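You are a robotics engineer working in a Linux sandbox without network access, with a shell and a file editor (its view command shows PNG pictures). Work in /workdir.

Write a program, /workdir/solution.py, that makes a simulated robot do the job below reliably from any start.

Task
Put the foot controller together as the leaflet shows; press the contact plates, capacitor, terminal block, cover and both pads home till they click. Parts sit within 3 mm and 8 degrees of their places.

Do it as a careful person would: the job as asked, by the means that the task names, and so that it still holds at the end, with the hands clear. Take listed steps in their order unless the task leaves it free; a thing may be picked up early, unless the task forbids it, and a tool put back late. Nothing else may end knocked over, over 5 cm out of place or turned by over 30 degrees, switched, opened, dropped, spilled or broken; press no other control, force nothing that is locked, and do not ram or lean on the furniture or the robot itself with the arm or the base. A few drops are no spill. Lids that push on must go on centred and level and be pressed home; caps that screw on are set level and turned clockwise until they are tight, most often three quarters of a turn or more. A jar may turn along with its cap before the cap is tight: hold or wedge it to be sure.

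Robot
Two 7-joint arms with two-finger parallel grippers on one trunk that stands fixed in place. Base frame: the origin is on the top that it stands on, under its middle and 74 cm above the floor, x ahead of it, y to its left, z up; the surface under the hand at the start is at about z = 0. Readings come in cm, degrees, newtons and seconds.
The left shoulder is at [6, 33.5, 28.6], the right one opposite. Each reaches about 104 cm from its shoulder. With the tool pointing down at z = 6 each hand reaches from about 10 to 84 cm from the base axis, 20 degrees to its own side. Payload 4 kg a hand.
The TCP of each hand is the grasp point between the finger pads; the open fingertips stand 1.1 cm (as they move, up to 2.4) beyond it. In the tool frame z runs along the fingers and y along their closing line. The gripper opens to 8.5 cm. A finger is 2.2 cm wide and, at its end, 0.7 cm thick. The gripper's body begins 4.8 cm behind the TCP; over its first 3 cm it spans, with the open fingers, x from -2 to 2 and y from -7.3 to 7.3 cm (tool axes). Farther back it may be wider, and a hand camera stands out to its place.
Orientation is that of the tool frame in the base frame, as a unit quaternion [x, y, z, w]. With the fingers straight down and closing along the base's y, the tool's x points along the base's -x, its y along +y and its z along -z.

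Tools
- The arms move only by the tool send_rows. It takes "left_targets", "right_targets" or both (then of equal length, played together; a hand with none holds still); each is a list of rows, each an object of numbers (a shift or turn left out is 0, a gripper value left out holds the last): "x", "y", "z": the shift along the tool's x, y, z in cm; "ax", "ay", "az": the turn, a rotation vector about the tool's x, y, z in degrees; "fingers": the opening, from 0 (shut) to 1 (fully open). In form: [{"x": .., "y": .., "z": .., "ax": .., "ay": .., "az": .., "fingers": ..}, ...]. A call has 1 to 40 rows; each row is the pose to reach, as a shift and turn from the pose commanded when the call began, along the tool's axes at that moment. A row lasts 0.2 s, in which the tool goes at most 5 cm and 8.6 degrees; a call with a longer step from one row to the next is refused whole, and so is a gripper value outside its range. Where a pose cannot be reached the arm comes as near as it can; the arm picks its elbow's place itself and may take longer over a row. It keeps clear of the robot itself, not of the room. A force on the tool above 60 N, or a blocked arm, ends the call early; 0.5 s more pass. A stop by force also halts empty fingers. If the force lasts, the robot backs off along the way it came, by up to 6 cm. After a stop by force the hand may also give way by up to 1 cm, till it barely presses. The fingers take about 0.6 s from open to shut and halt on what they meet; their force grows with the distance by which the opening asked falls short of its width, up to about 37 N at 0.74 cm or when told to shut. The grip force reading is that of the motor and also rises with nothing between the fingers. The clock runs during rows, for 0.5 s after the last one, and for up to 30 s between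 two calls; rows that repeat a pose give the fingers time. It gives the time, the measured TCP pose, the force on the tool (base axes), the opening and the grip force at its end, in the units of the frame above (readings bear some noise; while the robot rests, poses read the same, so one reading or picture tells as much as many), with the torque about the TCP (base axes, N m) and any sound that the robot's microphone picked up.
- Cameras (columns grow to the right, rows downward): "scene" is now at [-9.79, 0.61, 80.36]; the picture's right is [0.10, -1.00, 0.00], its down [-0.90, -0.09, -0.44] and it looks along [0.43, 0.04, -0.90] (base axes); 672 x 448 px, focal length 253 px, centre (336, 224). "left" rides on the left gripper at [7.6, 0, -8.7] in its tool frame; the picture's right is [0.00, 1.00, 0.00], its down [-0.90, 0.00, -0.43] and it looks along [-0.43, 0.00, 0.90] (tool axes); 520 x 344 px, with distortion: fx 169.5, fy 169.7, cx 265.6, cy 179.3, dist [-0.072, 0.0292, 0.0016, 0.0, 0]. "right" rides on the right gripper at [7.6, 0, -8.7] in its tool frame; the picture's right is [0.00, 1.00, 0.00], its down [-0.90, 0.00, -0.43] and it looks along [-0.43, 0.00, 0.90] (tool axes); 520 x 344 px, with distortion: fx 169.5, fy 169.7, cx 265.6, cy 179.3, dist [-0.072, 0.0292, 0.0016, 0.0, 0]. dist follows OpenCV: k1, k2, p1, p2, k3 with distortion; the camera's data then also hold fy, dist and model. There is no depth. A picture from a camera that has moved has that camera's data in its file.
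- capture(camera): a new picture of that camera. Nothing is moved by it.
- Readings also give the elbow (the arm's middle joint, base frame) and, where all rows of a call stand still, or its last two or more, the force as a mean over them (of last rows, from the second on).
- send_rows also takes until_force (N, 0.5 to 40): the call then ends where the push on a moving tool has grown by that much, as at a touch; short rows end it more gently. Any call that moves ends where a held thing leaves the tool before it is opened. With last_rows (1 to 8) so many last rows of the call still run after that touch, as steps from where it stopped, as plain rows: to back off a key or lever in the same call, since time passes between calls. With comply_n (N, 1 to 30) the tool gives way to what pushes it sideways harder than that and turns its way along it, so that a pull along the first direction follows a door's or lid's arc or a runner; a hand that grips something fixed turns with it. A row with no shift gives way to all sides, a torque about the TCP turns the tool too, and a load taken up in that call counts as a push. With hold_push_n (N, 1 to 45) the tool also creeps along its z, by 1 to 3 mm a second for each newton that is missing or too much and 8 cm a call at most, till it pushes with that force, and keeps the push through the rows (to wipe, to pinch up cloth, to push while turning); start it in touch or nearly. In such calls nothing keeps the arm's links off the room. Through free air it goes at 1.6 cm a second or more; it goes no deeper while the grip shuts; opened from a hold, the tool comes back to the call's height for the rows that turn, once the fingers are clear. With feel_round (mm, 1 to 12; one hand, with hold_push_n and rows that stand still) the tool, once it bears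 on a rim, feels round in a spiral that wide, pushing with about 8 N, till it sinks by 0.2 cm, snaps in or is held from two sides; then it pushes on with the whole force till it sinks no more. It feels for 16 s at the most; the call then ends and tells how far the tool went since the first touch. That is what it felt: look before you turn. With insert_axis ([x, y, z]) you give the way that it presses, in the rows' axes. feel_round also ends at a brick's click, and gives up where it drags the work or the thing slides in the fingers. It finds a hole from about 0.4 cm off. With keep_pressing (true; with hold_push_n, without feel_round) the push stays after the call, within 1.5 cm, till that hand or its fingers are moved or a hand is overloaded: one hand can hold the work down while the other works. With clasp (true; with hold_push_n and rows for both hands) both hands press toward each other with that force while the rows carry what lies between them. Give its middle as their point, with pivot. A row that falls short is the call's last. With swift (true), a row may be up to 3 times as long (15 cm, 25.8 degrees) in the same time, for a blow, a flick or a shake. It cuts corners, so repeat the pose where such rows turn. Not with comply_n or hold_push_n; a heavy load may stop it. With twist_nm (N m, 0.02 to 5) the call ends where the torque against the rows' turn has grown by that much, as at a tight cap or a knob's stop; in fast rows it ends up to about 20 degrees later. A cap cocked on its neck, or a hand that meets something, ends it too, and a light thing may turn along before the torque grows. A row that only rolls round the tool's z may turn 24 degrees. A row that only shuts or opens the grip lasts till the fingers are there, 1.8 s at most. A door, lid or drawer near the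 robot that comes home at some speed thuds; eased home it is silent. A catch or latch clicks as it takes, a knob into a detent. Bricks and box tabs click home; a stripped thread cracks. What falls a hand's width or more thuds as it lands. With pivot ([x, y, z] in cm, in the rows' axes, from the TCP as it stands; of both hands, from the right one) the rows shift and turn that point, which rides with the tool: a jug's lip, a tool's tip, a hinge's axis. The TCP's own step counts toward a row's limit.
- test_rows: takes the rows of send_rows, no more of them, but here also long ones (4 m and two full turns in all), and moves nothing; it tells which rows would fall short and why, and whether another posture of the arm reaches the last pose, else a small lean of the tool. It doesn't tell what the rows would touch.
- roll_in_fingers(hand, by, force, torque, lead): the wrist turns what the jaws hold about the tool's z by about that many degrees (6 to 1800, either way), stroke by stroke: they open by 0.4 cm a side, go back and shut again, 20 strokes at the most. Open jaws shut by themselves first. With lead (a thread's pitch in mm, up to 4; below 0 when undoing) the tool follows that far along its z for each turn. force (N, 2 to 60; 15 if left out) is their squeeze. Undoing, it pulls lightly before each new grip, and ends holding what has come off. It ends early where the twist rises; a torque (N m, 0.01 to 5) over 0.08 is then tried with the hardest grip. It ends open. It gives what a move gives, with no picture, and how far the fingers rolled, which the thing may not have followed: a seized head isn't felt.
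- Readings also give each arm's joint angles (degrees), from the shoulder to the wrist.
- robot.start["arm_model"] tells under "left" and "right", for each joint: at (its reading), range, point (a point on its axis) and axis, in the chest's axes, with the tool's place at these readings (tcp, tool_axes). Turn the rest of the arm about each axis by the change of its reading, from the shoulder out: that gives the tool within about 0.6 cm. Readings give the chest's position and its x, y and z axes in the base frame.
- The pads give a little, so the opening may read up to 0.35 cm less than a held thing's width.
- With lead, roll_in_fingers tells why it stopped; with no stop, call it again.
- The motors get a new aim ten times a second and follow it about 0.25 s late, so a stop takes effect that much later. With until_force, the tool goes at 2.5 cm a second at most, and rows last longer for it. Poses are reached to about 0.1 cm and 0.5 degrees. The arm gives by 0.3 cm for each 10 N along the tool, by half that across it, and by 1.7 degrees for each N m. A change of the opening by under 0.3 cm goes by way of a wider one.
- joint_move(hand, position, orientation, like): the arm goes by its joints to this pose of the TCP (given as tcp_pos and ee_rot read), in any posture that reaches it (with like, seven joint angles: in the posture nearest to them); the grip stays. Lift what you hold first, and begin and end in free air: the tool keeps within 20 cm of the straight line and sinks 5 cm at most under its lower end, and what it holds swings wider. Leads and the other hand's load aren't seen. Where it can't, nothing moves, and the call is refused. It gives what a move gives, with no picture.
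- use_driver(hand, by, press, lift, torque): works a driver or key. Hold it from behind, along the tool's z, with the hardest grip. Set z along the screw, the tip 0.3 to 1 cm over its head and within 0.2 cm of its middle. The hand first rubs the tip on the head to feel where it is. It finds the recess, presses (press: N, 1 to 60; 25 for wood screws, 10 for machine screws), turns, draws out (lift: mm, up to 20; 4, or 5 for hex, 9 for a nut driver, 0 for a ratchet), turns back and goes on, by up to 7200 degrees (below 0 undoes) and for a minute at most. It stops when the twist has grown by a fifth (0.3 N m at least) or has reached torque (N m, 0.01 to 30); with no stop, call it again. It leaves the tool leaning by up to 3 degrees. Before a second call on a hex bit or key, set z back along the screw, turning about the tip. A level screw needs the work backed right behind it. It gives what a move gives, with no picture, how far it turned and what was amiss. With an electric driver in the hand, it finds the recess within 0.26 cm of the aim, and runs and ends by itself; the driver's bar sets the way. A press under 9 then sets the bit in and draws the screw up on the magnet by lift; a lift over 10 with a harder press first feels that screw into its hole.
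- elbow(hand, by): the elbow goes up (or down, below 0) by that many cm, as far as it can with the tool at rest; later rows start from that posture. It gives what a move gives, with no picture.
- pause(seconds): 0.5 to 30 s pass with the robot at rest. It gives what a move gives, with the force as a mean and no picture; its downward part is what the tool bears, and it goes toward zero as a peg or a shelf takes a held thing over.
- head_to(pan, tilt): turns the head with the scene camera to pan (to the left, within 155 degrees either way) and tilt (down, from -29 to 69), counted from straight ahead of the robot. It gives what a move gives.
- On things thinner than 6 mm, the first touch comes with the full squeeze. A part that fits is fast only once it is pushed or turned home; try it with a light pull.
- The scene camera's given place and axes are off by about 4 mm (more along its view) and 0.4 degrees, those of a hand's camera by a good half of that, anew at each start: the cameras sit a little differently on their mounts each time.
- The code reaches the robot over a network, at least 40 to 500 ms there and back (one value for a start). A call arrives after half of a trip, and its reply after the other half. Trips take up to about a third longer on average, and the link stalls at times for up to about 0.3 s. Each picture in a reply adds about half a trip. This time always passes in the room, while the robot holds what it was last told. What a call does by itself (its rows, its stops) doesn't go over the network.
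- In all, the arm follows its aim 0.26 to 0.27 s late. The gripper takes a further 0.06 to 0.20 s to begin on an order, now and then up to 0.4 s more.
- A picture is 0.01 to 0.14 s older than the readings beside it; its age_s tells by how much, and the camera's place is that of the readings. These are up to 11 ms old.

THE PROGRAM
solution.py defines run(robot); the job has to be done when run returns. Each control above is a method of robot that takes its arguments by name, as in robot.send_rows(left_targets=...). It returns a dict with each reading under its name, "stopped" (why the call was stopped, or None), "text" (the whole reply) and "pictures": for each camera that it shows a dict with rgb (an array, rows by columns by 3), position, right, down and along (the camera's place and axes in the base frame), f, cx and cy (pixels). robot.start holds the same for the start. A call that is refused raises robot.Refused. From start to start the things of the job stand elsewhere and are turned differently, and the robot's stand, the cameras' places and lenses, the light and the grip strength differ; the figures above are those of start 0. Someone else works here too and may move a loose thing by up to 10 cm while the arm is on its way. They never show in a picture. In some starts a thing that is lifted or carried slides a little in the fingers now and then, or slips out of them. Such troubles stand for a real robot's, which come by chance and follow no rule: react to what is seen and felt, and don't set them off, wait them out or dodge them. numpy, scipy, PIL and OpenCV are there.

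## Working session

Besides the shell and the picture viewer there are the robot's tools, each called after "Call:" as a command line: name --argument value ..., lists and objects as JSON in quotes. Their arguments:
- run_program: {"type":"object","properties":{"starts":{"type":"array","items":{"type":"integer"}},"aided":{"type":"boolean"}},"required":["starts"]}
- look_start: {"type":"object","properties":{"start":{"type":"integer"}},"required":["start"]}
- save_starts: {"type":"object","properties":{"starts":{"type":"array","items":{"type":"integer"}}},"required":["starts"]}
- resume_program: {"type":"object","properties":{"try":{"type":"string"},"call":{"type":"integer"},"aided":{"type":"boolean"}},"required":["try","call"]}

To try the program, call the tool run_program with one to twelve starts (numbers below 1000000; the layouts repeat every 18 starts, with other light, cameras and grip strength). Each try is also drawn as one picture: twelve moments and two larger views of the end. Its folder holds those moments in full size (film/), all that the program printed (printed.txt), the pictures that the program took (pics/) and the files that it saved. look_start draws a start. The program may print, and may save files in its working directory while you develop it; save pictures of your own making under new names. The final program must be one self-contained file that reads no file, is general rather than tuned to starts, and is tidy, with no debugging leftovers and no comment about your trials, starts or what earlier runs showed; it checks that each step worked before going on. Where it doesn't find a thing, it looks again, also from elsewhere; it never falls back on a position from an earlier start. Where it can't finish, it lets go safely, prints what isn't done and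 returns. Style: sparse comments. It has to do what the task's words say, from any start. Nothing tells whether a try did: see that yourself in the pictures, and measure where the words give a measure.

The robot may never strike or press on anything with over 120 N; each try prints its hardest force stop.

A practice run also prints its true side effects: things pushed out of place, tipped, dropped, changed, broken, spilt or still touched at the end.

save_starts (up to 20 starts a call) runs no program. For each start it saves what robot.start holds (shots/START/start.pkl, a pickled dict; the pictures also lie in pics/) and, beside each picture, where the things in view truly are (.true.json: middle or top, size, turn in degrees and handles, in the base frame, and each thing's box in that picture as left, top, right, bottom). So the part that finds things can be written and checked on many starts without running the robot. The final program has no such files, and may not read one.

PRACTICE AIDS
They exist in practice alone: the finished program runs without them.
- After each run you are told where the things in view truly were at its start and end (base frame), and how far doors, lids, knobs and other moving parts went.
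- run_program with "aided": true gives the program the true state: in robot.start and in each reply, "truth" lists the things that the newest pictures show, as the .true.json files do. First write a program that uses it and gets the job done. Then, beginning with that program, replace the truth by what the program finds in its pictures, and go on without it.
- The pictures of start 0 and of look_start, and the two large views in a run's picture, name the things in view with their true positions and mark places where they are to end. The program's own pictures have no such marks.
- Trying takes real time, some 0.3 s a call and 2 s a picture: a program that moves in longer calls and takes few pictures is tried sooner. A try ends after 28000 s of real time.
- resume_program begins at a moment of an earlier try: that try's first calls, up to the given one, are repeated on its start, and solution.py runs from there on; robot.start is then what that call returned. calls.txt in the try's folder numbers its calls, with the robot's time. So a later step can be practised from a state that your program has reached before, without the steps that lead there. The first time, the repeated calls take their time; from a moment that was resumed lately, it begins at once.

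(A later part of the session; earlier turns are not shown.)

```bash
cd /workdir && cat dev/e_arm.py dev/f_plan.py
```

```text
# ---------------------------------------------------------------- the robot

WIDE = 8.5
TRAVEL_HEIGHT = 4.6


class Link:
    """Calls the robot, keeps its latest readings and counts the catches heard to take and not to give way."""

    def __init__(self, robot):
        self.robot, self.readings, self.catches = robot, dict(robot.start), 0

    def call(self, control, **arguments):
        try:
            reply = getattr(self.robot, control)(**arguments)
        except self.robot.Refused as refusal:
            raise Trouble(f'{control} was refused: {refusal}') from None
        self.readings.update(reply)
        heard = str(reply.get('heard'))
        self.catches += heard.count('snap') - heard.count('pop')
        return reply


class Arm:
    def __init__(self, link, hand):
        self.link, self.hand = link, hand
        joints = link.readings['arm_model'][hand]['point']
        self.shoulder = np.add(link.readings['chest position'], [*joints[0][:2], joints[1][2]])
        self.mount, self.calibrated = MOUNT, False
        self.aim = self.pose

    def reading(self, name):
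        return self.link.readings[f'{self.hand}_{name}']

    @property
    def pose(self):
        pose = shift(*self.reading('tcp_pos'))
        pose[:3, :3] = Rotation.from_quat(self.reading('ee_rot')).as_matrix()
        return pose

    @property
    def opening(self):
        return self.reading('opening')

    def view(self):
        self.link.call('pause', seconds=0.5)
        return View(self.link.call('capture', camera=self.hand)['pictures'][self.hand], self)

    def wrist(self, pose):
        return pose[:3, 3] - 31 * pose[:3, 2] - self.shoulder

    def coordinates(self, pose):
        """Position, lean and heading; the heading is unwrapped so that the wrist can roll between any two."""
        lean = swing([0, 0, -1], pose[:3, 2])
        outward = bearing(self.wrist(pose))
        return np.r_[pose[:3, 3], lean[:2], outward + (bearing(-(turn(*-lean) @ pose)[:3, 0]) - outward) % 360]

    def strain(self, pose):
        """0 for the easiest pose, 1 at the limit of the reach or of the wrist's roll."""
        wrist = self.wrist(pose)
        return max(abs(norm(wrist) - 49) / 23.4, abs(self.coordinates(pose)[5] - bearing(wrist) - 180) / 165)

    def path(self, keys):
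        """Poses a row apart through the given coordinates, each drawn within reach."""
        poses = []
        for a, b in zip(keys, keys[1:]):
            count = int(np.ceil(max(norm((b - a)[:3]) / 3, (norm((b - a)[3:5]) + abs(b - a)[5]) / 8)))
            for key in np.linspace(a, b, count + 1)[1:]:
                pose = shift(*key[:3]) @ turn(*key[3:5]) @ turn(z=key[5]) @ DOWN
                x, y, z = wrist = self.wrist(pose)
                scale = np.sqrt(max(np.clip(norm(wrist), 25.5, 72.5) ** 2 - z * z, 0)) / np.hypot(x, y) - 1
                poses.append(shift(x * scale, y * scale) @ pose)
        return poses

    def rows(self, poses):
        rows, turned = [], np.zeros(3)
        for pose in poses:
            step = inv(self.aim) @ pose
            short = rotvec(step)
            ways = short * (1 + np.array([[0], [-360], [360]]) / max(norm(short), 1e-6))
            turned = ways[norm(ways - turned).argmin()]
            rows.append(dict(zip(('x', 'y', 'z', 'ax', 'ay', 'az'), map(float, np.r_[step[:3, 3], turned]))))
        return rows

    def can_follow(self, poses):
        poses = poses[::-1][::int(np.ceil(len(poses) / 40))][::-1]
        try:
            return 'short' not in self.link.call('test_rows', **{f'{self.hand}_targets': self.rows(poses)})['text']
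        except Trouble:
            return False

    def send(self, poses, opening=None, **options):
        """Plays the poses; tells whether that went without a stop."""
        rows = self.rows(poses)
        if opening is not None:
            rows = [dict(row, fingers=min(opening / WIDE, 1.0)) for row in rows]
        stopped = self.link.call('send_rows', **{f'{self.hand}_targets': rows}, **options)['stopped']
        self.aim = self.pose if stopped else poses[-1]
        if 'left the tool' in str(stopped):
            raise Trouble('it slipped out')
        return not stopped

    def follow(self, poses, opening=None):
        """Moves through free air and makes sure that the tool got there."""
        for stretch in np.array_split(poses, len(poses) // 30 + 1):
            free = self.send(stretch, opening)
            if gap(self.aim, self.pose)[0] > 0.45:
                self.link.call('pause', seconds=0.5)
            distance, angle = gap(self.aim, self.pose)
            self.aim = self.pose
            if not free or distance > 1.2 or angle > 3:
                raise Trouble(f'the {self.hand} arm was held up')

    def probe(self, start, goal, force, stride=0.25):
        """Moves by way of start to the goal till the push has grown by force; tells whether it met something."""
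        shares = np.linspace(0, 1, min(int(gap(start, goal)[0] / stride) + 2, 40))
        return not self.send([blend(start, goal, share) for share in shares], until_force=force)

    def rise(self, height):
        start = self.coordinates(self.aim)
        self.follow(self.path([start + [0, 0, z, 0, 0, 0] for z in (0, 0.1 * height, 0.4 * height, height)]))

    def fingers(self, opening):
        self.send([self.aim], opening)


# ---------------------------------------------------------------- the room

def lowest(pose, spheres):
    return (apply(pose, spheres[:, :3])[:, 2] - spheres[:, 3]).min()


def gaps(centres, radii, things):
    """The gap between each sphere and the things; 3 at most."""
    least, radii = np.full(centres.shape[:-1], 3.0), np.broadcast_to(radii, centres.shape[:-1])
    for shape, pose in things:
        local = apply(inv(pose), centres)
        near = (np.abs(local - shape.middle) - shape.size / 2).max(-1) < radii + least
        if near.any():
            least[near] = np.minimum(least[near], shape.distance(local[near]) - radii[near])
    return least


def clearance(poses, spheres, things):
    return gaps(np.array([apply(pose, spheres[:, :3]) for pose in poses]), spheres[:, 3], things).min()


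class Room:
    """What the hands have to keep clear of: the robot itself, the known things, and whatever else hides the mat."""

    def __init__(self, arms, parts):
        self.parts, self.base, self.leaflet = parts, None, None
        posts = [disc(11, 0, 14), disc(7, 0, 80, -5), *[disc(12, 0, 70, *arm.shoulder[:2]) for arm in arms]]
        self.robot = [(Shape([post], spacing=5), np.eye(4)) for post in posts]
        self.cells = self.bare = self.clutter = None

    def things(self, without=None):
        fixed = [(kind.shape, pose) for kind, pose in ((BASE, self.base), (LEAFLET, self.leaflet)) if pose is not None]
        return fixed + [(part.kind.shape, part.pose) for part in self.parts if part.pose is not None and part is not without]

    def carve(self, views):
        """Maps the unknown things that stand on the mat: space is empty wherever the mat is seen through it."""
        cells = np.moveaxis(np.mgrid[-60:61, -60:61, 0:15], 0, -1) + self.base[:3, 3]
        solid = np.ones(cells.shape[:3], bool)
        for view in views:
            margin = cv2.distanceTransform(cv2.medianBlur(view.mat.astype(np.uint8), 3), cv2.DIST_L2, 3)
            solid &= sample(margin, view.project(cells)) * norm(cells - view.pose[:3, 3]) < 0.65 * view.focal[0]
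        known = np.any([shape.distance(apply(inv(pose), cells[:, :, 0] + [0, 0, 0.3])) < 1.5
                        for shape, pose in self.things() + self.robot], 0)
        self.cells, self.bare = cells[:, :, 0], ndimage.distance_transform_edt(known | ~solid[..., 0])
        patches = ndimage.label(grown(~solid[..., 0], 2))[0] * ~solid[..., 0]
        outline = cv2.convexHull(np.argwhere(patches.T == np.bincount(patches[patches > 0]).argmax()).astype(np.int32))
        beyond = cv2.fillConvexPoly(np.zeros(known.shape, np.uint8), outline, 1) == 0
        solid[known | grown(beyond, 3)] = solid[grown(beyond, 9), 1:] = False
        for level in range(1, solid.shape[2]):
            solid[..., level] &= grown(solid[..., level - 1], 1)
        solid[~grown(~beyond, 4), :4] = True
        self.clutter = ndimage.distance_transform_edt(~np.pad(solid, ((0, 0), (0, 0), (0, 8))))

    def crowding(self, poses, spheres):
        """How far the spheres reach into a margin around unknown things."""
        if self.clutter is None:
            return 0.0
        centres = np.vstack([apply(pose, spheres[:, :3]) for pose in poses]) - self.cells[0, 0]
        gaps = ndimage.map_coordinates(self.clutter, centres.T, order=1, cval=9) - np.tile(spheres[:, 3], len(poses))
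        return max(1.5 - gaps.min(), 0.0)

    def route(self, arm, start, goal, spheres, without=None):
        """Poses that lead up from start, across, and down to goal, turning where there is room."""
        ends = [arm.coordinates(pose) for pose in (start, goal)]
        level = max(pose[2, 3] + max(TRAVEL_HEIGHT - lowest(pose, spheres), 0) for pose in (start, goal))
        things, options = self.things(without) + self.robot, []
        wanted = min(clearance([start, goal], spheres, things), 1.2) - 0.1
        if gap(start, goal)[0] < 8 and abs(ends[0][5] - ends[1][5]) < 30:
            poses = arm.path(ends) or [goal]
            if clearance(poses, spheres, things) > wanted:
                return poses
        crowding = self.crowding([start, goal], spheres)
        for extra, pull, (early, late) in itertools.product((0, 2.5, 11), (0, 0.5, 1), ((0.5, 0.5), (0, 1), (0, 0), (1, 1))):
            a, b = (np.r_[end[:2], level + extra, end[3:]] for end in ends)
            via = (a + b)[:3] / 2
            via[:2] += pull * (self.base[:2, 3] - via[:2])
            turning = [np.r_[via, a[3:] + share * (b - a)[3:]] for share in (early, late)]
            easing = [ends[1] + share * (b - ends[1]) for share in (0.5, 0.15, 0)]
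            poses = arm.path([ends[0], a, *turning, b, *easing]) or [goal]
            fault = (3 * max(wanted - clearance(poses, spheres, things), 0)
                     + max(self.crowding(poses, spheres) - crowding, 0)
                     + 5 * (max(map(arm.strain, poses)) > max(1.02, arm.strain(start))))
            if fault == 0:
                return poses
            options.append((fault + 0.01 * len(options), poses))
        return min(options, key=first)[1]

    def free_spots(self, part, count=4):
        """Bare places on the mat, near the base, with room around them for the part and the fingers."""
        space = self.bare.copy()
        for shape, pose in self.things(part) + self.robot:
            space = np.minimum(space, shape.distance(apply(inv(pose), self.cells + [0, 0, 0.3])))
        merit = 5 * np.minimum(space - part.kind.shape.radius, 3.5) - norm(self.cells - self.base[:3, 3])
        merit[space < 0.6 * part.kind.shape.radius + 1] = -np.inf
        for _ in range(count):
            if np.isfinite(merit.max()):
                spot = self.cells[np.unravel_index(merit.argmax(), merit.shape)]
                merit[norm(self.cells - spot) < 8] = -np.inf
                yield spot


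# ---------------------------------------------------------------- planning

Grip = namedtuple('Grip', 'cost arm tool width fitting')
Plan = namedtuple('Plan', 'cost grip goal')
FINGER_ROOM = 1.2
HOVER = 3.5


def tool_on(kind, pose, axis, tilt, tip):
    """The tool's pose for a grip along the part's axis, with the fingertips' lower corner at height tip on it."""
    closing = (pose @ turn(z=axis))[:3, 0]
    tool = tool_at(0, 0, 0, bearing(closing) - 90, tilt)
    tool = turn(*swing(tool[:3, 1], closing)) @ tool
    corners = np.outer([-1.1, 1.1], tool[:3, 0])
    point = apply(pose, kind.shape.middle + [BOSS * (kind is COVER), 0, 0])
    if pose[2, 2] > 0.7:
        point[:2] += tool[:2, 2] * np.interp(abs(tilt), [15, 40], [2, 0.8])
        point += pose[:3, 2] * (tip - apply(inv(pose), point + corners)[:, 2].min())
    else:
        point[2] = apply(pose, kind.shape.corners)[:, 2].min() + tip - corners[:, 2].min()
        point += pose[:3, 2] * max(tip - apply(inv(pose), point + corners)[:, 2].min(), 0)
    tool[:3, 3] = point
    return tool


def loaded(kind, held, width):
    points = apply(held, kind.shape.points[::4])
    return np.vstack([hand_spheres(width), np.c_[points, np.zeros(len(points))]])


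def pose_cost(room, arm, tool, spheres, part=None, least=0.1):
    """How awkward it is to come down to a pose; infinite if that can't be done."""
    poses = [shift(z=z) @ tool for z in (0, 1.5, HOVER)]
    strain = max(arm.strain(poses[0]), arm.strain(poses[-1]))
    if strain > 1:
        return np.inf
    clearance = min(room.clearance(poses, spheres, room.things(part)), room.clearance(poses, spheres, room.robot) / 3)
    if clearance < least:
        return np.inf
    lean = norm(swing([0, 0, -1], tool[:3, 2]))
    return 2 * strain ** 4 + 0.5 * (lean / 10) ** 1.5 + 3 * max(0.8 - clearance, 0) + room.crowding(poses, spheres)


def grips(room, arms, part):
    kind, pose = part.kind, part.pose
    axes = [(axis + flip, axis) for axis in kind.grips for flip in range(0, 360, 180 if kind.period else 15)]
    for (direction, axis), tilt, fitting in itertools.product(axes, range(-56, 57, 8), (True, False)):
        width = kind.grips[axis]
        tip = kind.tip if fitting or kind in (COVER, PLUNGER, ROD) and pose[2, 2] > 0.7 else 0.15
        tool = tool_on(kind, pose, direction, tilt, tip) @ shift(z=-tip_reach(width))
        slant = norm(swing(-pose[:3, 2], tool[:3, 2]))
        if abs(tool[2, 1]) < 0.45 and slant < (25 if fitting else 60) and (axis in kind.fits or not fitting):
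            spheres = hand_spheres(width + FINGER_ROOM)
            for arm, bias in arms:
                cost = pose_cost(room, arm, tool, spheres, part) + bias + 0.3 * list(kind.grips).index(axis)
                if np.isfinite(cost) and lowest(tool, spheres) > 0.05:
                    yield Grip(cost + 5 * (not fitting), arm, tool, width, fitting)


def goals(room, arm, part, held, width, fitting):
    """Costs and poses at which the held part can be set down: on its seat or else on the mat."""
    if fitting:
        poses = part.kind.twins(room.base @ part.place)
    else:
        poses = [flat(*spot[:2], yaw) for spot in room.free_spots(part) for yaw in range(0, 360, 30)]
    spheres = hand_spheres(width + 0.8) if fitting else loaded(part.kind, held, width + FINGER_ROOM)
    rated = [(pose_cost(room, arm, shift(z=0.7) @ pose @ inv(held), spheres, part), pose) for pose in poses]
    return sorted((pair for pair in rated if np.isfinite(pair[0])), key=first)


def plans(room, arms, part):
    """Ways to take the part and set it down, the easiest first. Each arm comes with a cost for using it."""
    found = []
    for grip in sorted(grips(room, arms, part), key=first):
        if len(found) >= 16 and grip.cost > min(found, key=first).cost - 1:
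            break
        found += [Plan(grip.cost + cost, grip, goal) for cost, goal in
                  goals(room, grip.arm, part, inv(grip.tool) @ part.pose, grip.width, grip.fitting)[:1]]
    return sorted(found, key=first)


def lookouts(room, arms, point, aim, heading):
    """Arms and poses from which the point is seen at aim in the tool's frame, the easiest first."""
    found, spheres = [], hand_spheres(WIDE)
    for (arm, bias), yaw, tilt in itertools.product(arms, range(0, 360, 15), range(-45, 46, 15)):
        pose = tool_at(*point, yaw, tilt) @ shift(*np.negative(aim))
        if lowest(pose, spheres) > 3:
            wanted = arm.coordinates(arm.aim)[5] if heading is None else heading
            cost = pose_cost(room, arm, pose, spheres, least=0.6) + bias + abs(arm.coordinates(pose)[5] - wanted) / 40
            if np.isfinite(cost):
                found.append((cost, arm, pose))
    return sorted(found, key=first)


def squared(kind, held):
    """The part's pose in the tool's frame once the fingers have centred it and turned its faces to theirs."""
    closing = held[1, :3] * [1, 1, 0]
    if kind.period:
        closing = closing * (np.abs(closing) == np.abs(closing).max())
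    pinch = apply(held, kind.shape.middle + [BOSS * (kind is COVER), 0, 0])
    squaring = turn(*swing(held[:3, :3] @ closing / norm(closing), [0, 1, 0]))
    return shift(pinch[0], 0, pinch[2]) @ squaring @ shift(*-pinch) @ held
```

```bash
cd /workdir && cat dev/g_job.py
```

```text
# ---------------------------------------------------------------- the job

ATTEMPTS = 8
SURVEY_AIM = (4.0, 0, 17.0)
KIT_EXTENT = (36, 26)
NUDGES = [(0, 0), (0, 0), (0.13, 0), (-0.13, 0), (0, 0.13), (0, -0.13), (0.26, 0), (-0.26, 0),
          *[(0.13 * a, 0.13 * b) for a, b in SIGNS]]


class Job:
    def __init__(self, robot):
        self.link = Link(robot)
        self.arms = [Arm(self.link, hand) for hand in HANDS]
        self.parts = [Part(*step) for step in STEPS]
        self.room = Room(self.arms, self.parts)
        self.arm = None
        self.base_views, self.bench_views = [], []

    # Moving and looking

    def choices(self):
        """The arms, each with the cost of changing over to it."""
        return [(arm, 0.5 * (arm is not self.arm) + 1.0 * (not arm.calibrated)) for arm in self.arms]

    def use(self, arm):
        if arm is not self.arm:
            self.park(self.arms[1 - self.arms.index(arm)])
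            self.arm = arm
        if not arm.calibrated:
            self.calibrate()

    def park(self, arm):
        """Lifts the arm away from the work, but no farther back than the leaflets' ridge."""
        room, spheres = self.room, hand_spheres(arm.opening)
        poses = [flat(*arm.shoulder[:2], angle) @ tool_at(30, 0, 33, 180) for angle in range(-60, 61, 10)]
        ridge = room.base if room.leaflet is None else room.leaflet
        side = np.sign(apply(inv(ridge), [0, 0, 0])[1])
        pose = max(poses, key=lambda p: gap(p, room.base)[0] + 10 * min(side * (inv(ridge) @ p)[1, 3] - 3, 0))
        arm.follow(room.route(arm, arm.aim, pose, spheres))

    def look(self, point, aim, heading=None, arms=None):
        for _, arm, pose in lookouts(self.room, arms or self.choices(), point, aim, heading)[:12]:
            self.use(arm)
            poses = self.room.route(arm, arm.aim, pose, hand_spheres(WIDE))
            if arm.can_follow(poses):
                arm.follow(poses, WIDE)
                return arm.view()
        raise Trouble('no hand can look there')

    def head_view(self):
        return View(self.link.call('capture', camera='scene')['pictures']['scene'])

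    def head_views(self):
        yield View(self.link.readings['pictures']['scene'])
        for arm in self.arms:
            start = arm.coordinates(arm.aim)
            drawn_in = flat(*arm.shoulder[:2], bearing(arm.wrist(arm.aim))) @ shift(30, 0, 33)
            arm.follow(arm.path([start, np.r_[start[:2], 33, start[3:]], np.r_[drawn_in[:3, 3], start[3:]]]))
        for pan in (0, 45, -45):
            self.link.call('head_to', pan=pan, tilt=55)
            yield self.head_view()

    def find_base(self):
        for view in self.head_views():
            for score, pose in seek(view, BASE, np.array([35, 0]), 75, count=6)[:1]:
                if score > 0.55:
                    self.room.base, self.room.leaflet = pose, find_leaflet([view], pose)
                    return self.use(min(self.arms, key=lambda arm: abs(norm(pose[:2, 3] - arm.shoulder[:2]) - 48)))
        raise Trouble('the base is nowhere to be seen')

    def calibrate(self):
        """Looks at the base from four sides to tell its pose and how the hand's camera sits on its mount."""
        arm, room = self.arm, self.room
        arm.calibrated = True
        outward, only = bearing(room.base[:3, 3] - arm.shoulder), [(arm, 0)]
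        views = [self.look(room.base[:3, 3], SURVEY_AIM, outward + 45, only)]
        if not self.base_views:
            room.base = orient_base(views[0], room.base)
        for roll, x in ((45, -3), (135, 3), (225, -3), (315, 3)):
            views.append(self.look(apply(room.base, [x, 0, 1]), (4, 0, 7), outward + roll, only))
        self.fit_mounts(views)

    def fit_mounts(self, views):
        self.base_views += views
        base, arms = self.room.base, self.arms
        seated = [(part.kind.shape, part.pose) for part in self.parts if part.seated]

        def mount(values, arm):
            own = values[3 + 6 * arms.index(arm):]
            return arm.mount @ shift(*own[:3]) @ turn(*own[3:6])

        def placed(values, view):
            return view.pose @ inv(view.holder @ mount(values, view.arm)) @ base @ flat(*values[:3])

        spread = [0.5, 0.5, 2] + [0.2, 0.2, 0.2, 0.3, 0.3, 0.3] * 2
        for rough, reaches in ((True, (14, 8, 4)), (False, (2.5, 2, 2, 1.5, 1.5))):
            fitted = align(BASE.shape, self.base_views, placed, spread, reaches, seated, rough)
            base = self.room.base = base @ flat(*fitted[:3])
            for arm in arms:
                arm.mount = mount(fitted, arm)

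    def survey(self, columns=(-22, 0, 22), rows=(-11, 11)):
        """Takes pictures of the bench around the base."""
        views = self.bench_views = []
        for i, x in enumerate(columns):
            for y in rows[::(-1) ** i]:
                try:
                    views.append(self.look(apply(self.room.base, [x, y, 0]), SURVEY_AIM,
                                           arms=[(arm, 5 * bias) for arm, bias in self.choices()]))
                except Trouble as trouble:
                    print(f'Survey: {trouble}.')

    def sightings(self, part, least=0.5):
        """Poses of what may be the part, judged by every survey picture that should show it, the best first."""
        kind, others, found = part.kind, self.room.things(part), []
        rests, views = kind.stands + kind.tumbles * part.astray, self.bench_views
        evidence = [view.evidence(kind, others) for view in views]
        for view in views:
            for _, pose in seek(view, kind, apply(view.holder, SURVEY_AIM), 21, rests, others):
                middle = kind.middle(pose)
                beyond = (np.abs(apply(inv(self.room.base), middle)[:2]) - KIT_EXTENT).max()
                scores = [other.match(kind, pose, layers, 1)[0] for other, layers in zip(views, evidence)
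                          if other is view or norm(middle - other.pose[:3, 3]) < 36
                          and other.sees(other.project(apply(pose, kind.shape.corners))).all()]
                if beyond < 8:
                    found.append(((max(scores) + np.mean(scores)) / 2 - 0.02 * max(beyond, 0), pose))
        while found and max(found, key=first)[0] > least:
            best = max(found, key=first)[1]
            found = [(score, pose) for score, pose in found if gap(pose, best)[0] > 3]
            yield best

    def take_stock(self):
        """Gives each loose part the best place that the pictures offer, the large parts first."""
        loose = sorted((part for part in self.parts if not part.seated), key=lambda part: -part.kind.shape.radius)
        for part in loose:
            part.pose = None
        for part in loose:
            part.pose = next(self.sightings(part), None)

    def prepare(self):
        self.find_base()
        self.survey()
        self.fit_mounts(self.bench_views)
        leaflet = find_leaflet(self.bench_views, self.room.base)
        self.room.leaflet = self.room.leaflet if leaflet is None else leaflet
        self.take_stock()
        self.room.carve(self.base_views + [self.head_view()])

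    # Finding a part

    def close_look(self, part):
        """Looks for the part where it is thought to be, and follows it if it has been moved."""
        kind = part.kind
        for _ in range(3):
            point, arms, heading = kind.middle(part.pose), self.choices(), None
            for plan in plans(self.room, arms, part)[:1]:
                arms = [(arm, 10 * (arm is not plan.grip.arm)) for arm in self.arms]
                heading = plan.grip.arm.coordinates(plan.grip.tool)[5]
            view = self.look(point, (6.5, 0, max(6, kind.shape.radius + 2)), heading, arms)
            found = seek(view, kind, point, 13, kind.stands, self.room.things(part))
            if not found or found[0][0] < 0.5:
                break
            score, part.pose = found[0]
            if norm(kind.middle(part.pose) - point) < 2:
                return [view] * (score > 0.6)
        return []

    def study(self, part):
        """Looks from three sides for a part that has fallen and may lie any way up, on anything."""
        kind, point = part.kind, part.kind.middle(part.pose)
        arm = min(self.choices(), key=lambda pair: 12 * pair[1] + abs(norm((point - pair[0].shoulder)[:2]) - 50))[0]
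        aim, outward = (1, 0, max(8, kind.shape.radius + 5)), bearing(point - arm.shoulder)
        views = [self.look(point, aim, outward + roll, [(arm, 0)]) for roll in (60, 180, 300)]
        return views * self.make_out(part, views, point)

    def make_out(self, part, views, point):
        kind = part.kind
        alike = [(other.kind.shape, other.pose) for other in self.parts
                 if other is not part and other.pose is not None and other.kind.colours[0] == kind.colours[0]]
        evidence = [view.evidence(kind, alike) for view in views]
        places = [*likely_places(views, kind, point, evidence), np.r_[point[:2], 3]]
        score, pose = max((seek_anyhow(views, kind, place, evidence) for place in places), key=first)
        self.score = score
        level = settled(kind, pose, views)
        part.pose, part.astray = (pose, True) if level is None else (level, score < 0.55 or level[2, 2] < 0.9)
        return bool(score > 0.55)

    def guesses(self, part):
        """Where the part may be: where it was last seen, then wherever ever wider surveys suggest."""
        if part.pose is not None:
            yield part.pose
        for sweep in ((), ((-30, -10, 10, 30), (-17, 0, 17))):
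            self.survey(*sweep)
            self.take_stock()
            yield from itertools.islice(self.sightings(part, 0.4), 4)

    def locate(self, part):
        """Finds the part's pose; gives the pictures that show it."""
        for guess in self.guesses(part):
            part.pose = guess
            with suppress(Trouble):
                views = self.study(part) if part.astray else self.close_look(part)
                if views:
                    return views
        part.pose = None
        raise Trouble('it is nowhere to be seen')

    # Handling a part

    def choose(self, part):
        """The easiest plan that the arm can follow from end to end."""
        room = self.room
        for plan in plans(room, self.choices(), part):
            arm, tool, width = plan.grip.arm, plan.grip.tool, plan.grip.width
            self.use(arm)
            held, above = inv(tool) @ part.pose, shift(z=HOVER)
            final = plan.goal @ inv(held)
            if arm.can_follow(room.route(arm, arm.aim, above @ tool, hand_spheres(WIDE)) + [tool] * 3
                              + room.route(arm, above @ tool, above @ final, loaded(part.kind, held, width), part)
                              + [final]):
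                return plan
        raise Trouble('no hand can take it')

    def pick(self, part, grip, views):
        arm, kind, hover = grip.arm, part.kind, shift(z=HOVER) @ grip.tool
        arm.follow(self.room.route(arm, arm.aim, hover, hand_spheres(WIDE)), grip.width + FINGER_ROOM)
        latest, others = arm.view(), self.room.things(part)
        pose = refine(kind, part.pose, [*views, latest], ANYHOW if part.astray else ON_BENCH, others=others)
        if support(kind, pose, latest, others) < 0.35:
            raise Trouble('it is not where it was')
        tool, part.pose = (pose @ inv(part.pose) if kind.period else shift(*(pose - part.pose)[:3, 3])) @ grip.tool, pose
        part.astray = True
        if arm.probe(tool, 6, 0.5) and gap(arm.pose, tool)[0] > 0.35:
            raise Trouble('the fingers met something')
        arm.fingers(0)
        if abs(arm.opening - grip.width) > 0.35:
            raise Trouble('the fingers missed it')
        part.held, part.width = squared(kind, inv(arm.pose) @ pose), grip.width
        arm.rise(HOVER)

    def holds(self, part):
        return part.held is not None and abs(self.arm.opening - part.width) < 0.35

    def carry(self, part, goal, height):
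        """Brings the part over the goal and sees how far it has slid in the fingers."""
        arm, hover = self.arm, shift(z=height) @ goal @ inv(part.held)
        arm.follow(self.room.route(arm, arm.aim, hover, loaded(part.kind, part.held, part.width), part))
        view = arm.view()
        if not self.holds(part):
            raise Trouble('it slipped out')
        pose = arm.pose @ part.held
        slid = (pose - refine(part.kind, pose, [view], SLIDING))[2, 3]
        if slid > 0.2:
            part.held = inv(arm.pose) @ shift(z=-slid) @ pose

    def insert(self, part, seat):
        """Lowers the part onto its seat, trying a little to each side where it catches."""
        arm, kind, catches = self.arm, part.kind, self.link.catches
        tool = seat @ inv(part.held)
        sideways = turn(z=arm.coordinates(tool)[5])
        for nudge in NUDGES:
            target = shift(*apply(sideways, [*nudge, 0])) @ tool
            arm.settle(shift(z=part.entry + 0.4) @ target)
            arm.probe(shift(z=-1.0) @ target, 10 if kind.clicks else 3)
            short = (arm.pose - tool)[2, 3]
            if self.link.catches > catches or short < (0.2 if kind.clicks else min(part.entry / 2, 0.55)):
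                return
        raise Trouble('it does not go in')

    def set_down(self, part, goal):
        self.carry(part, goal, 2)
        self.arm.probe(shift(z=-1) @ goal @ inv(part.held), 3)
        self.release(part, goal)

    def release(self, part, pose):
        part.held, part.pose = None, pose
        self.arm.fingers(self.arm.opening + 0.8)
        self.arm.rise(HOVER + 1)

    def press(self, part):
        """Pushes on the top of a part with the shut fingers."""
        arm, room, spheres = self.arm, self.room, hand_spheres(0)
        top = apply(part.pose, [BOSS * (part.kind is COVER), 0, part.kind.shape.corners[:, 2].max() + tip_reach(0)])
        hover = min((shift(z=1) @ tool_at(*top, yaw) for yaw in range(0, 360, 15)),
                    key=lambda pose: pose_cost(room, arm, pose, spheres) + gap(pose, arm.aim)[1] / 90)
        arm.follow(room.route(arm, arm.aim, shift(z=2) @ hover, spheres), 0)
        arm.settle(hover)
        arm.probe(shift(z=-3) @ hover, 18)
        arm.rise(HOVER)

    def secure(self, part):
        """Presses on the parts with a catch, the latest first, till all their catches hold."""
        fitted = self.parts[:self.parts.index(part) + 1]
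        clicking = [each for each in fitted if each.kind.clicks]
        for each in reversed(clicking):
            if self.link.catches < len(clicking):
                self.press(each)
            if each.kind in (COVER, HEEL):
                break
        if self.link.catches < len(clicking):
            raise Trouble('a catch does not hold')

    def inspect(self, part):
        """Makes sure from two sides that the part sits in its place."""
        kind, seat, others = part.kind, part.pose, self.room.things(part)
        views = [self.look(kind.middle(seat), aim, arms=[(self.arm, 0)]) for aim in ((1, 0, 6), (10, 0, 6))]
        pose = refine(kind, seat, views, ANYHOW, others=others)
        seen = np.mean([support(kind, pose, view, others) for view in views]) > (0.66 if kind is SPRING else 0.5)
        if not seen or norm(kind.middle(pose) - kind.middle(seat)) > 0.35 or norm(swing(pose[:3, 2], seat[:3, 2])) > 12:
            raise Trouble('it does not sit in its place')

    def fit(self, part):
        views = self.locate(part)
        _, grip, goal = self.choose(part)
        self.pick(part, grip, views)
        if grip.fitting:
            self.carry(part, goal, part.entry + 1.5)
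            self.insert(part, goal)
            self.release(part, goal)
            self.secure(part)
            if not part.kind.clicks:
                self.inspect(part)
            part.seated = True
        else:
            self.set_down(part, goal)

    def let_go(self, part):
        """Frees the hand: what it still holds is set down on the mat."""
        arm = self.arm
        self.link.call('pause', seconds=1)
        if self.holds(part):
            with suppress(Trouble):
                arm.rise(HOVER)
                for _, goal in goals(self.room, arm, part, part.held, part.width, False)[:1]:
                    return self.set_down(part, goal)
        if self.holds(part):
            with suppress(Trouble):
                arm.probe(shift(z=-arm.aim[2, 3]) @ arm.aim, 3)
        if part.held is not None:
            pose = arm.pose @ part.held
            part.pose = flat(*part.kind.middle(pose)[:2], bearing(pose[:3, 0]))
        self.release(part, part.pose)

    def assemble(self):
        self.prepare()
        for part in self.parts:
            for _ in range(ATTEMPTS):
                try:
                    self.fit(part)
                except Trouble as trouble:
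                    print(f'The {part.kind.name}: {trouble}.')
                    with suppress(Trouble):
                        self.let_go(part)
                if part.seated or part.pose is None:
                    break
            if not part.seated:
                raise Trouble(f'the {part.kind.name} could not be fitted')


def run(robot):
    job = Job(robot)
    try:
        job.assemble()
        print('The foot controller is assembled.')
    except Trouble as trouble:
        print(f'Stopped: {trouble}. Not fitted: {", ".join(part.kind.name for part in job.parts if not part.seated)}.')
    if job.arm:
        with suppress(Trouble):
            job.park(job.arm)
```

```bash
cd /workdir && cat build.sh dev/hooks.py dev/h_drop.py dev/h_slip.py dev/z_debug.py dev/off.py dev/sub.py dev/drops.py; cat tmp/t17.py; ls runs | tail -30
```

```text
#!/bin/bash
cd /workdir
cat dev/a_geo.py dev/b_shape.py dev/c_parts.py dev/d_vision.py dev/e_arm.py dev/f_plan.py dev/g_job.py > solution.py
if [ "$1" != final ]; then
  (echo; echo "HOOKS = r'''"; cat dev/hooks.py $2; echo "'''"; cat dev/z_debug.py) >> solution.py
fi
python3 -c "import solution" && wc -l solution.py
trace(Job,'calibrate'); trace(Job,'survey')
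trace(Job,'fit_mounts',lambda s,r,*a:f'{s.room.base[:3,3]} {bearing(s.room.base[:3,0]):.2f} '+' '.join(f'{x.mount[:3,3]} {rotvec(inv(MOUNT)@x.mount)}' for x in s.arms))
trace(Job,'take_stock',lambda s,r,*a:[p.kind.name for p in s.parts if p.pose is None])
trace(Job,'close_look',lambda s,r,p:f'{p.kind.name} {bool(r)} v{G.n} '+vs(p,p.pose))
trace(Job,'study',lambda s,r,p:f'{p.kind.name} {bool(r)} {s.score:.2f} v{G.n} '+vs(p,p.pose))
trace(Job,'choose',lambda s,r,p:f'{r.grip.arm.hand} cost {r.cost:.1f} w {r.grip.width} fit {r.grip.fitting} lean {norm(swing([0,0,-1],r.grip.tool[:3,2])):.0f}')
trace(Job,'pick',lambda s,r,*a:''); trace(Job,'insert'); trace(Job,'release'); trace(Job,'inspect'); trace(Job,'secure'); trace(Job,'press',lambda s,r,p:p.kind.name)
trace(Job,'let_go',lambda s,r,p:vs(p,p.pose)[:26])
trace(Job,'carry',lambda s,r,p,*a:f'v{G.n} '+vs(p,s.arm.pose@p.held)+f' open {s.arm.opening} F {s.arm.reading("grip_force")}')
trace(Arm,'probe',lambda s,r,goal,*a:f'{r} {G.job.room.base[:3,:3].T@(s.pose-goal)[:3,3]}')
_send=Arm.send
G.sends=[]
def send(s,poses,*a,**k):
    a0=s.aim; r=_send(s,poses,*a,**k); G.sends.append((s.hand,a0,poses[-1],s.pose,r,len(poses),G.calls)); pickle.dump(G.sends,open('sends.pk','wb')) if len(G.sends)%10==0 else 0; return r
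Arm.send=send
_carry=Job.carry
def carry(s,part,goal,height):
    n=getattr(part,'drops',0); rng=np.random.default_rng(int(s.link.readings['clock']*10))
    if n<1:
        part.drops=n+1; arm=s.arm
        hover=shift(*rng.normal(0,1.6,2),max(height,4.6-goal[2,3]))@goal@inv(part.held)
        poses=s.room.route(arm,arm.aim,hover,loaded(part.kind,part.held,part.width),part)
        arm.follow(poses); log('DROP',part.kind.name)
        arm.send([shift(*rng.normal(0,.5,2))@hover],part.width+1)
        raise Trouble('drop')
    return _carry(s,part,goal,height)
Job.carry=carry
def assemble(s):
    s.prepare()
    for part in s.parts:
        for _ in range(5):
            try: s.fit(part)
            except Trouble as t:
                if str(t)!='drop': print(part.kind.name[:9],t)
                with suppress(Trouble): s.let_go(part)
            if part.seated or part.pose is None: break
        if not part.seated: print('FAILED',part.kind.name); s.link.catches+=part.kind.clicks
Job.assemble=assemble
_guesses=Job.guesses
Job.guesses=lambda s,p: itertools.islice(_guesses(s,p),2)
NUDGES=NUDGES[:6]
_fing=Arm.fingers
def fing(self,o):
    _fing(self,o)
    if o==0: G.stack.append('shut'); self.view(); G.stack.pop()
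Arm.fingers=fing


# ================= dev only
import pickle, time, traceback, functools, sys
np.set_printoptions(precision=2, suppress=True, linewidth=200)
TRUE={'porcelain block':'porcelain block','carbon rod':'carbon rod','contact plate':'contact plate','porcelain plate':'porcelain plate','terminal block':'terminal block','capacitor':'capacitor','spring':'return spring','plunger':'plunger','cover':'controller cover','heel pad':'heel pad','toe pad':'toe pad'}
class G: n=0; job=None; truth=None; part=None; calls=0; stack=[]; log=None; notes=[]
_print=print
def log(*a):
    _print(f'[{G.calls} {G.job.link.readings["clock"] if G.job else 0:.0f}s]',*a,file=G.log); G.log.flush()
def print(*a): log('PRINT',*a); G.notes.append(' '.join(map(str,a)))
def inb(p): return apply(inv(G.job.room.base),p)
def vs(part,pose):
    if pose is None: return 'none'
    m=part.kind.middle(pose); s=f'b{inb(m)} lean {norm(swing([0,0,1],pose[:3,2])):.0f}'
    ts=[t for t in G.truth or [] if t['name']==TRUE[part.kind.name]]
    if ts:
        t=min(ts,key=lambda t:norm(m-t['centre']))
        s+=f' ERR {m-t["centre"]} yaw {wrap(bearing(pose[:3,0])-t["yaw"],part.kind.period) if part.kind.period else 0:.1f} ttilt {t["tilt"]}'
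    return s
_call=Link.call
def call(self,control,**a):
    r=_call(self,control,**a); G.calls+=1
    if r.get('heard'): log('  HEARD',r['heard'],G.stack[-1:])
    if control=='send_rows':
        ex=[k for k in r if k not in self.robot.start and not any(w in k for w in('mean force','joints allow','heard','stopped in row'))]
        if ex: log('  EXTRA',{k:r[k] for k in ex})
        if r['stopped'] and 'as much as was asked' not in r['stopped']: log('  STOP',r['stopped'],G.stack[-1:])
    if control=='test_rows' and 'short' in r['text']: log('  TEST',r['text'][:300].replace('\n',' '))
    if control=='capture':
        G.n+=1; G.truth=r.get('truth'); h=a['camera']; arm=[x for x in G.job.arms if x.hand==h]
        name=f'v{G.n:03d}_{G.part.kind.name.replace(" ","-") if G.part else "x"}_{"-".join(G.stack[-2:])}'
        pickle.dump(dict(hand=h,pic=r['pictures'][h],truth=G.truth,last={k:v for k,v in self.readings.items() if k not in('pictures','truth','text','arm_model')},mount=arm[0].mount if arm else None,
            base=G.job.room.base,leaflet=G.job.room.leaflet,poses=[p.pose for p in G.job.parts],index=G.job.parts.index(G.part) if G.part else None,held=getattr(G.part,'held',None)),open(name+'.pkl','wb'))
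    return r
Link.call=call
def trace(cls,name,after=None):
    if not hasattr(cls,name): return
    f=getattr(cls,name)
    def g(self,*a,**k):
        if a and isinstance(a[0],Part): G.part=a[0]
        G.stack.append(name)
        try: r=f(self,*a,**k)
        except Trouble as t: log(name,'TROUBLE',t); raise
        finally: G.stack.pop()
        if after: log(name,after(self,r,*a))
        return r
    setattr(cls,name,g)
exec(HOOKS)
_init=Job.__init__
def init(self,robot): _init(self,robot); G.job=self
Job.__init__=init
_run=run
def run(robot):
    G.log=open('log.txt','w'); t=time.process_time()
    try: _run(robot)
    except Exception: log(traceback.format_exc()); G.notes.append('CRASH '+traceback.format_exc()[-300:])
    _print('done',sum(p.seated for p in G.job.parts),'cpu',round(time.process_time()-t),'|',' | '.join(G.notes)[-700:])
# offline helpers: exec(open('dev/off.py').read())
for f in ['a_geo','b_shape','c_parts','d_vision','e_arm','f_plan','g_job','tools']: exec(open(f'/workdir/dev/{f}.py').read())
import types,time,json
KINDS={'porcelain block':BLOCK,'carbon rod':ROD,'contact plate':CONTACT,'porcelain plate':PLATE,'terminal block':TERMINAL,'capacitor':CAPACITOR,'return spring':SPRING,'plunger':PLUNGER,'controller cover':COVER,'heel pad':HEEL,'toe pad':TOE}
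def load(f,mount=None):
    D=pickle.load(open(f,'rb')); h=D.get('hand','right'); arm=None
    if h!='scene':
        L=D['last']; T=shift(*L[h+'_tcp_pos']); T[:3,:3]=Rotation.from_quat(L[h+'_ee_rot']).as_matrix()
        arm=types.SimpleNamespace(pose=T,opening=L[h+'_opening'],mount=D.get('mount',MOUNT) if mount is None else mount,hand=h)
    v=View(D['pic'],arm); v.D=D; v.name='/'.join(f.split('/')[-2:])[4:-4]; v.hand=h
    return v
def ov(v,items,size=300,pad=10):
    return overlay(v,[(k.shape,T) for k,T in items],size,pad)
TN={k.name:n for n,k in KINDS.items()}
def fakejob(n):
    S=pickle.load(open(f'/workdir/shots/{n%18}/start.pkl','rb'))
    return Job(types.SimpleNamespace(start=S))
def survey_job(d):
    n=int(d.split('start')[1]); job=fakejob(n); fs=sorted(glob.glob(d+'/v0*_x_*.pkl')); D=pickle.load(open(fs[-1],'rb'))
    job.room.base,job.room.leaflet=D['base'],D['leaflet']
    mounts={}
    for f in sorted(glob.glob(d+'/v0[0-3]*.pkl')):
        E=pickle.load(open(f,'rb')); mounts[E['hand']]=E['mount']
    vs=[load(f,mounts[pickle.load(open(f,'rb'))['hand']]) for f in fs]
    return job,vs,[v for v in vs if v.name.endswith('x_survey')]
def sub(f,a,b,n=1):
    f=f'/workdir/dev/{f}.py'; s=open(f).read(); assert a in s,(f,a); open(f,'w').write(s.replace(a,b,n))
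import sys,re,glob
for f in sorted(glob.glob(f'runs/{sys.argv[1]}*/log.txt')):
    print(f); line=''; ns=0
    for l in open(f):
        l=re.sub(r'\s+',' ',l); l=re.sub(r'(\d\.\d)\d',r'\1',l) if 'study' not in l else l
        if 'DROP' in l or 'PRINT The' in l and 'slipped' in l: print(line[:int(sys.argv[2]) if len(sys.argv)>2 else 260]); line=l.split('] ')[1][5:18]; ns=0
        elif '] study' in l and 'TROUBLE' not in l:
            ns+=1; m=re.search(r'(True|False) (\S+) (v\d+) b\[(.*?)\] lean (\d+)(?: ERR \[(.*?)\] yaw (\S+) ttilt (\d+))?',l)
            e=max(abs(float(x)) for x in m[6].split()) if m[6] else 9
            line+=f' | {m[3]} s{m[2]} '+(f'({",".join(str(round(float(x),1)) for x in m[4].split())}) ' if ns==1 else '')+f'L{m[5]}/{m[8]} e{e}'
        elif '] choose' in l: line+=' NOPLAN' if 'TROUBLE' in l else (' fit' if 'fit True' in l else ' relay')
        elif 'PRINT' in l and 'no hand can take' not in l: line+=' !'+l.strip()[-14:]
    print(line[:260])
exec(open('dev/off.py').read())
import re,os
cases=[]
for d in sorted(glob.glob('runs/'+sys.argv[1])):
    fresh=False
    for l in open(d+'/log.txt'):
        if 'DROP' in l or 'slipped' in l: fresh=True
        m=re.search(r'study .* (True|False) \S+ v(\d+)',l)
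        if m and fresh: cases.append((d,int(m[2]))); fresh=m[1]=='False'
jobs={}
for d,n in cases:
    if d not in jobs:
        job,allv,vs=survey_job(d); D=pickle.load(open(glob.glob(d+'/v013*')[0],'rb'))
        for p,q in zip(job.parts,D['poses']): p.pose=q
        job.room.carve(allv); jobs[d]=job
    job=jobs[d]; vs=[load(glob.glob(f'{d}/v{m:03d}_*')[0]) for m in (n-2,n-1,n)]; D=vs[-1].D
    for p,q in zip(job.parts,D['poses']): p.pose=q
    part=job.parts[D['index']]; k=part.kind
    if len(sys.argv)>2 and not any(w in k.name for w in sys.argv[2:]): continue
    cf=f'tmp/mo_{d[5:]}_{n}.pk'; t0=time.time()
    if os.path.exists(cf): score,pose=pickle.load(open(cf,'rb'))
    else:
        alike=[(o.kind.shape,o.pose) for o in job.parts if o is not part and o.pose is not None and o.kind.colours[0]==k.colours[0]]
        score,pose=make_out(vs,k,part.pose,alike); pickle.dump((score,pose),open(cf,'wb'))
    t1=time.time(); part.pose=pose; ts=[t for v in vs for t in v.D['truth'] if t['name']==TN[k.name]]
    t=min(ts,key=lambda t:norm(k.middle(pose)-t['centre'])) if ts else dict(centre=[0,0,0],tilt=0)
    pl=next(all_plans(job.room,[(a,0) for a in job.arms],part),None); s='NOPLAN'
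    if pl: g=pl.grip; s=f'{pl.arm.hand[0]} c{pl.cost:.0f} w{g.pinch.width} o{g.opening-g.pinch.width:.1f} {"fit" if g.fitting else "relay"} {norm(swing(-UP,g.tool[:3,2])):.0f}>{norm(swing(-UP,(pl.goal@inv(pose)@g.tool)[:3,2])):.0f} up{pl.goal[2,2]:.0f}'
    print(d[5:],n,k.name[:9],f's{score:.2f} e{norm(k.middle(pose)-t["centre"]):.2f} L{norm(swing(UP,pose[:3,2])):.0f}/{t["tilt"]}',s,f't{t1-t0:.0f}+{time.time()-t1:.0f}',flush=True)
008_start1
008_start10
008_start11
008_start13
008_start16
008_start17
008_start3
008_start5
008_start8
009_start0
010_start0
011_start0
012_start1
012_start2
012_start3
012_start4
012_start5
012_start6
013_start1
014_start1
015_start10
015_start11
015_start12
015_start7
015_start8
015_start9
016_start11
016_start2
016_start6
016_start7
```

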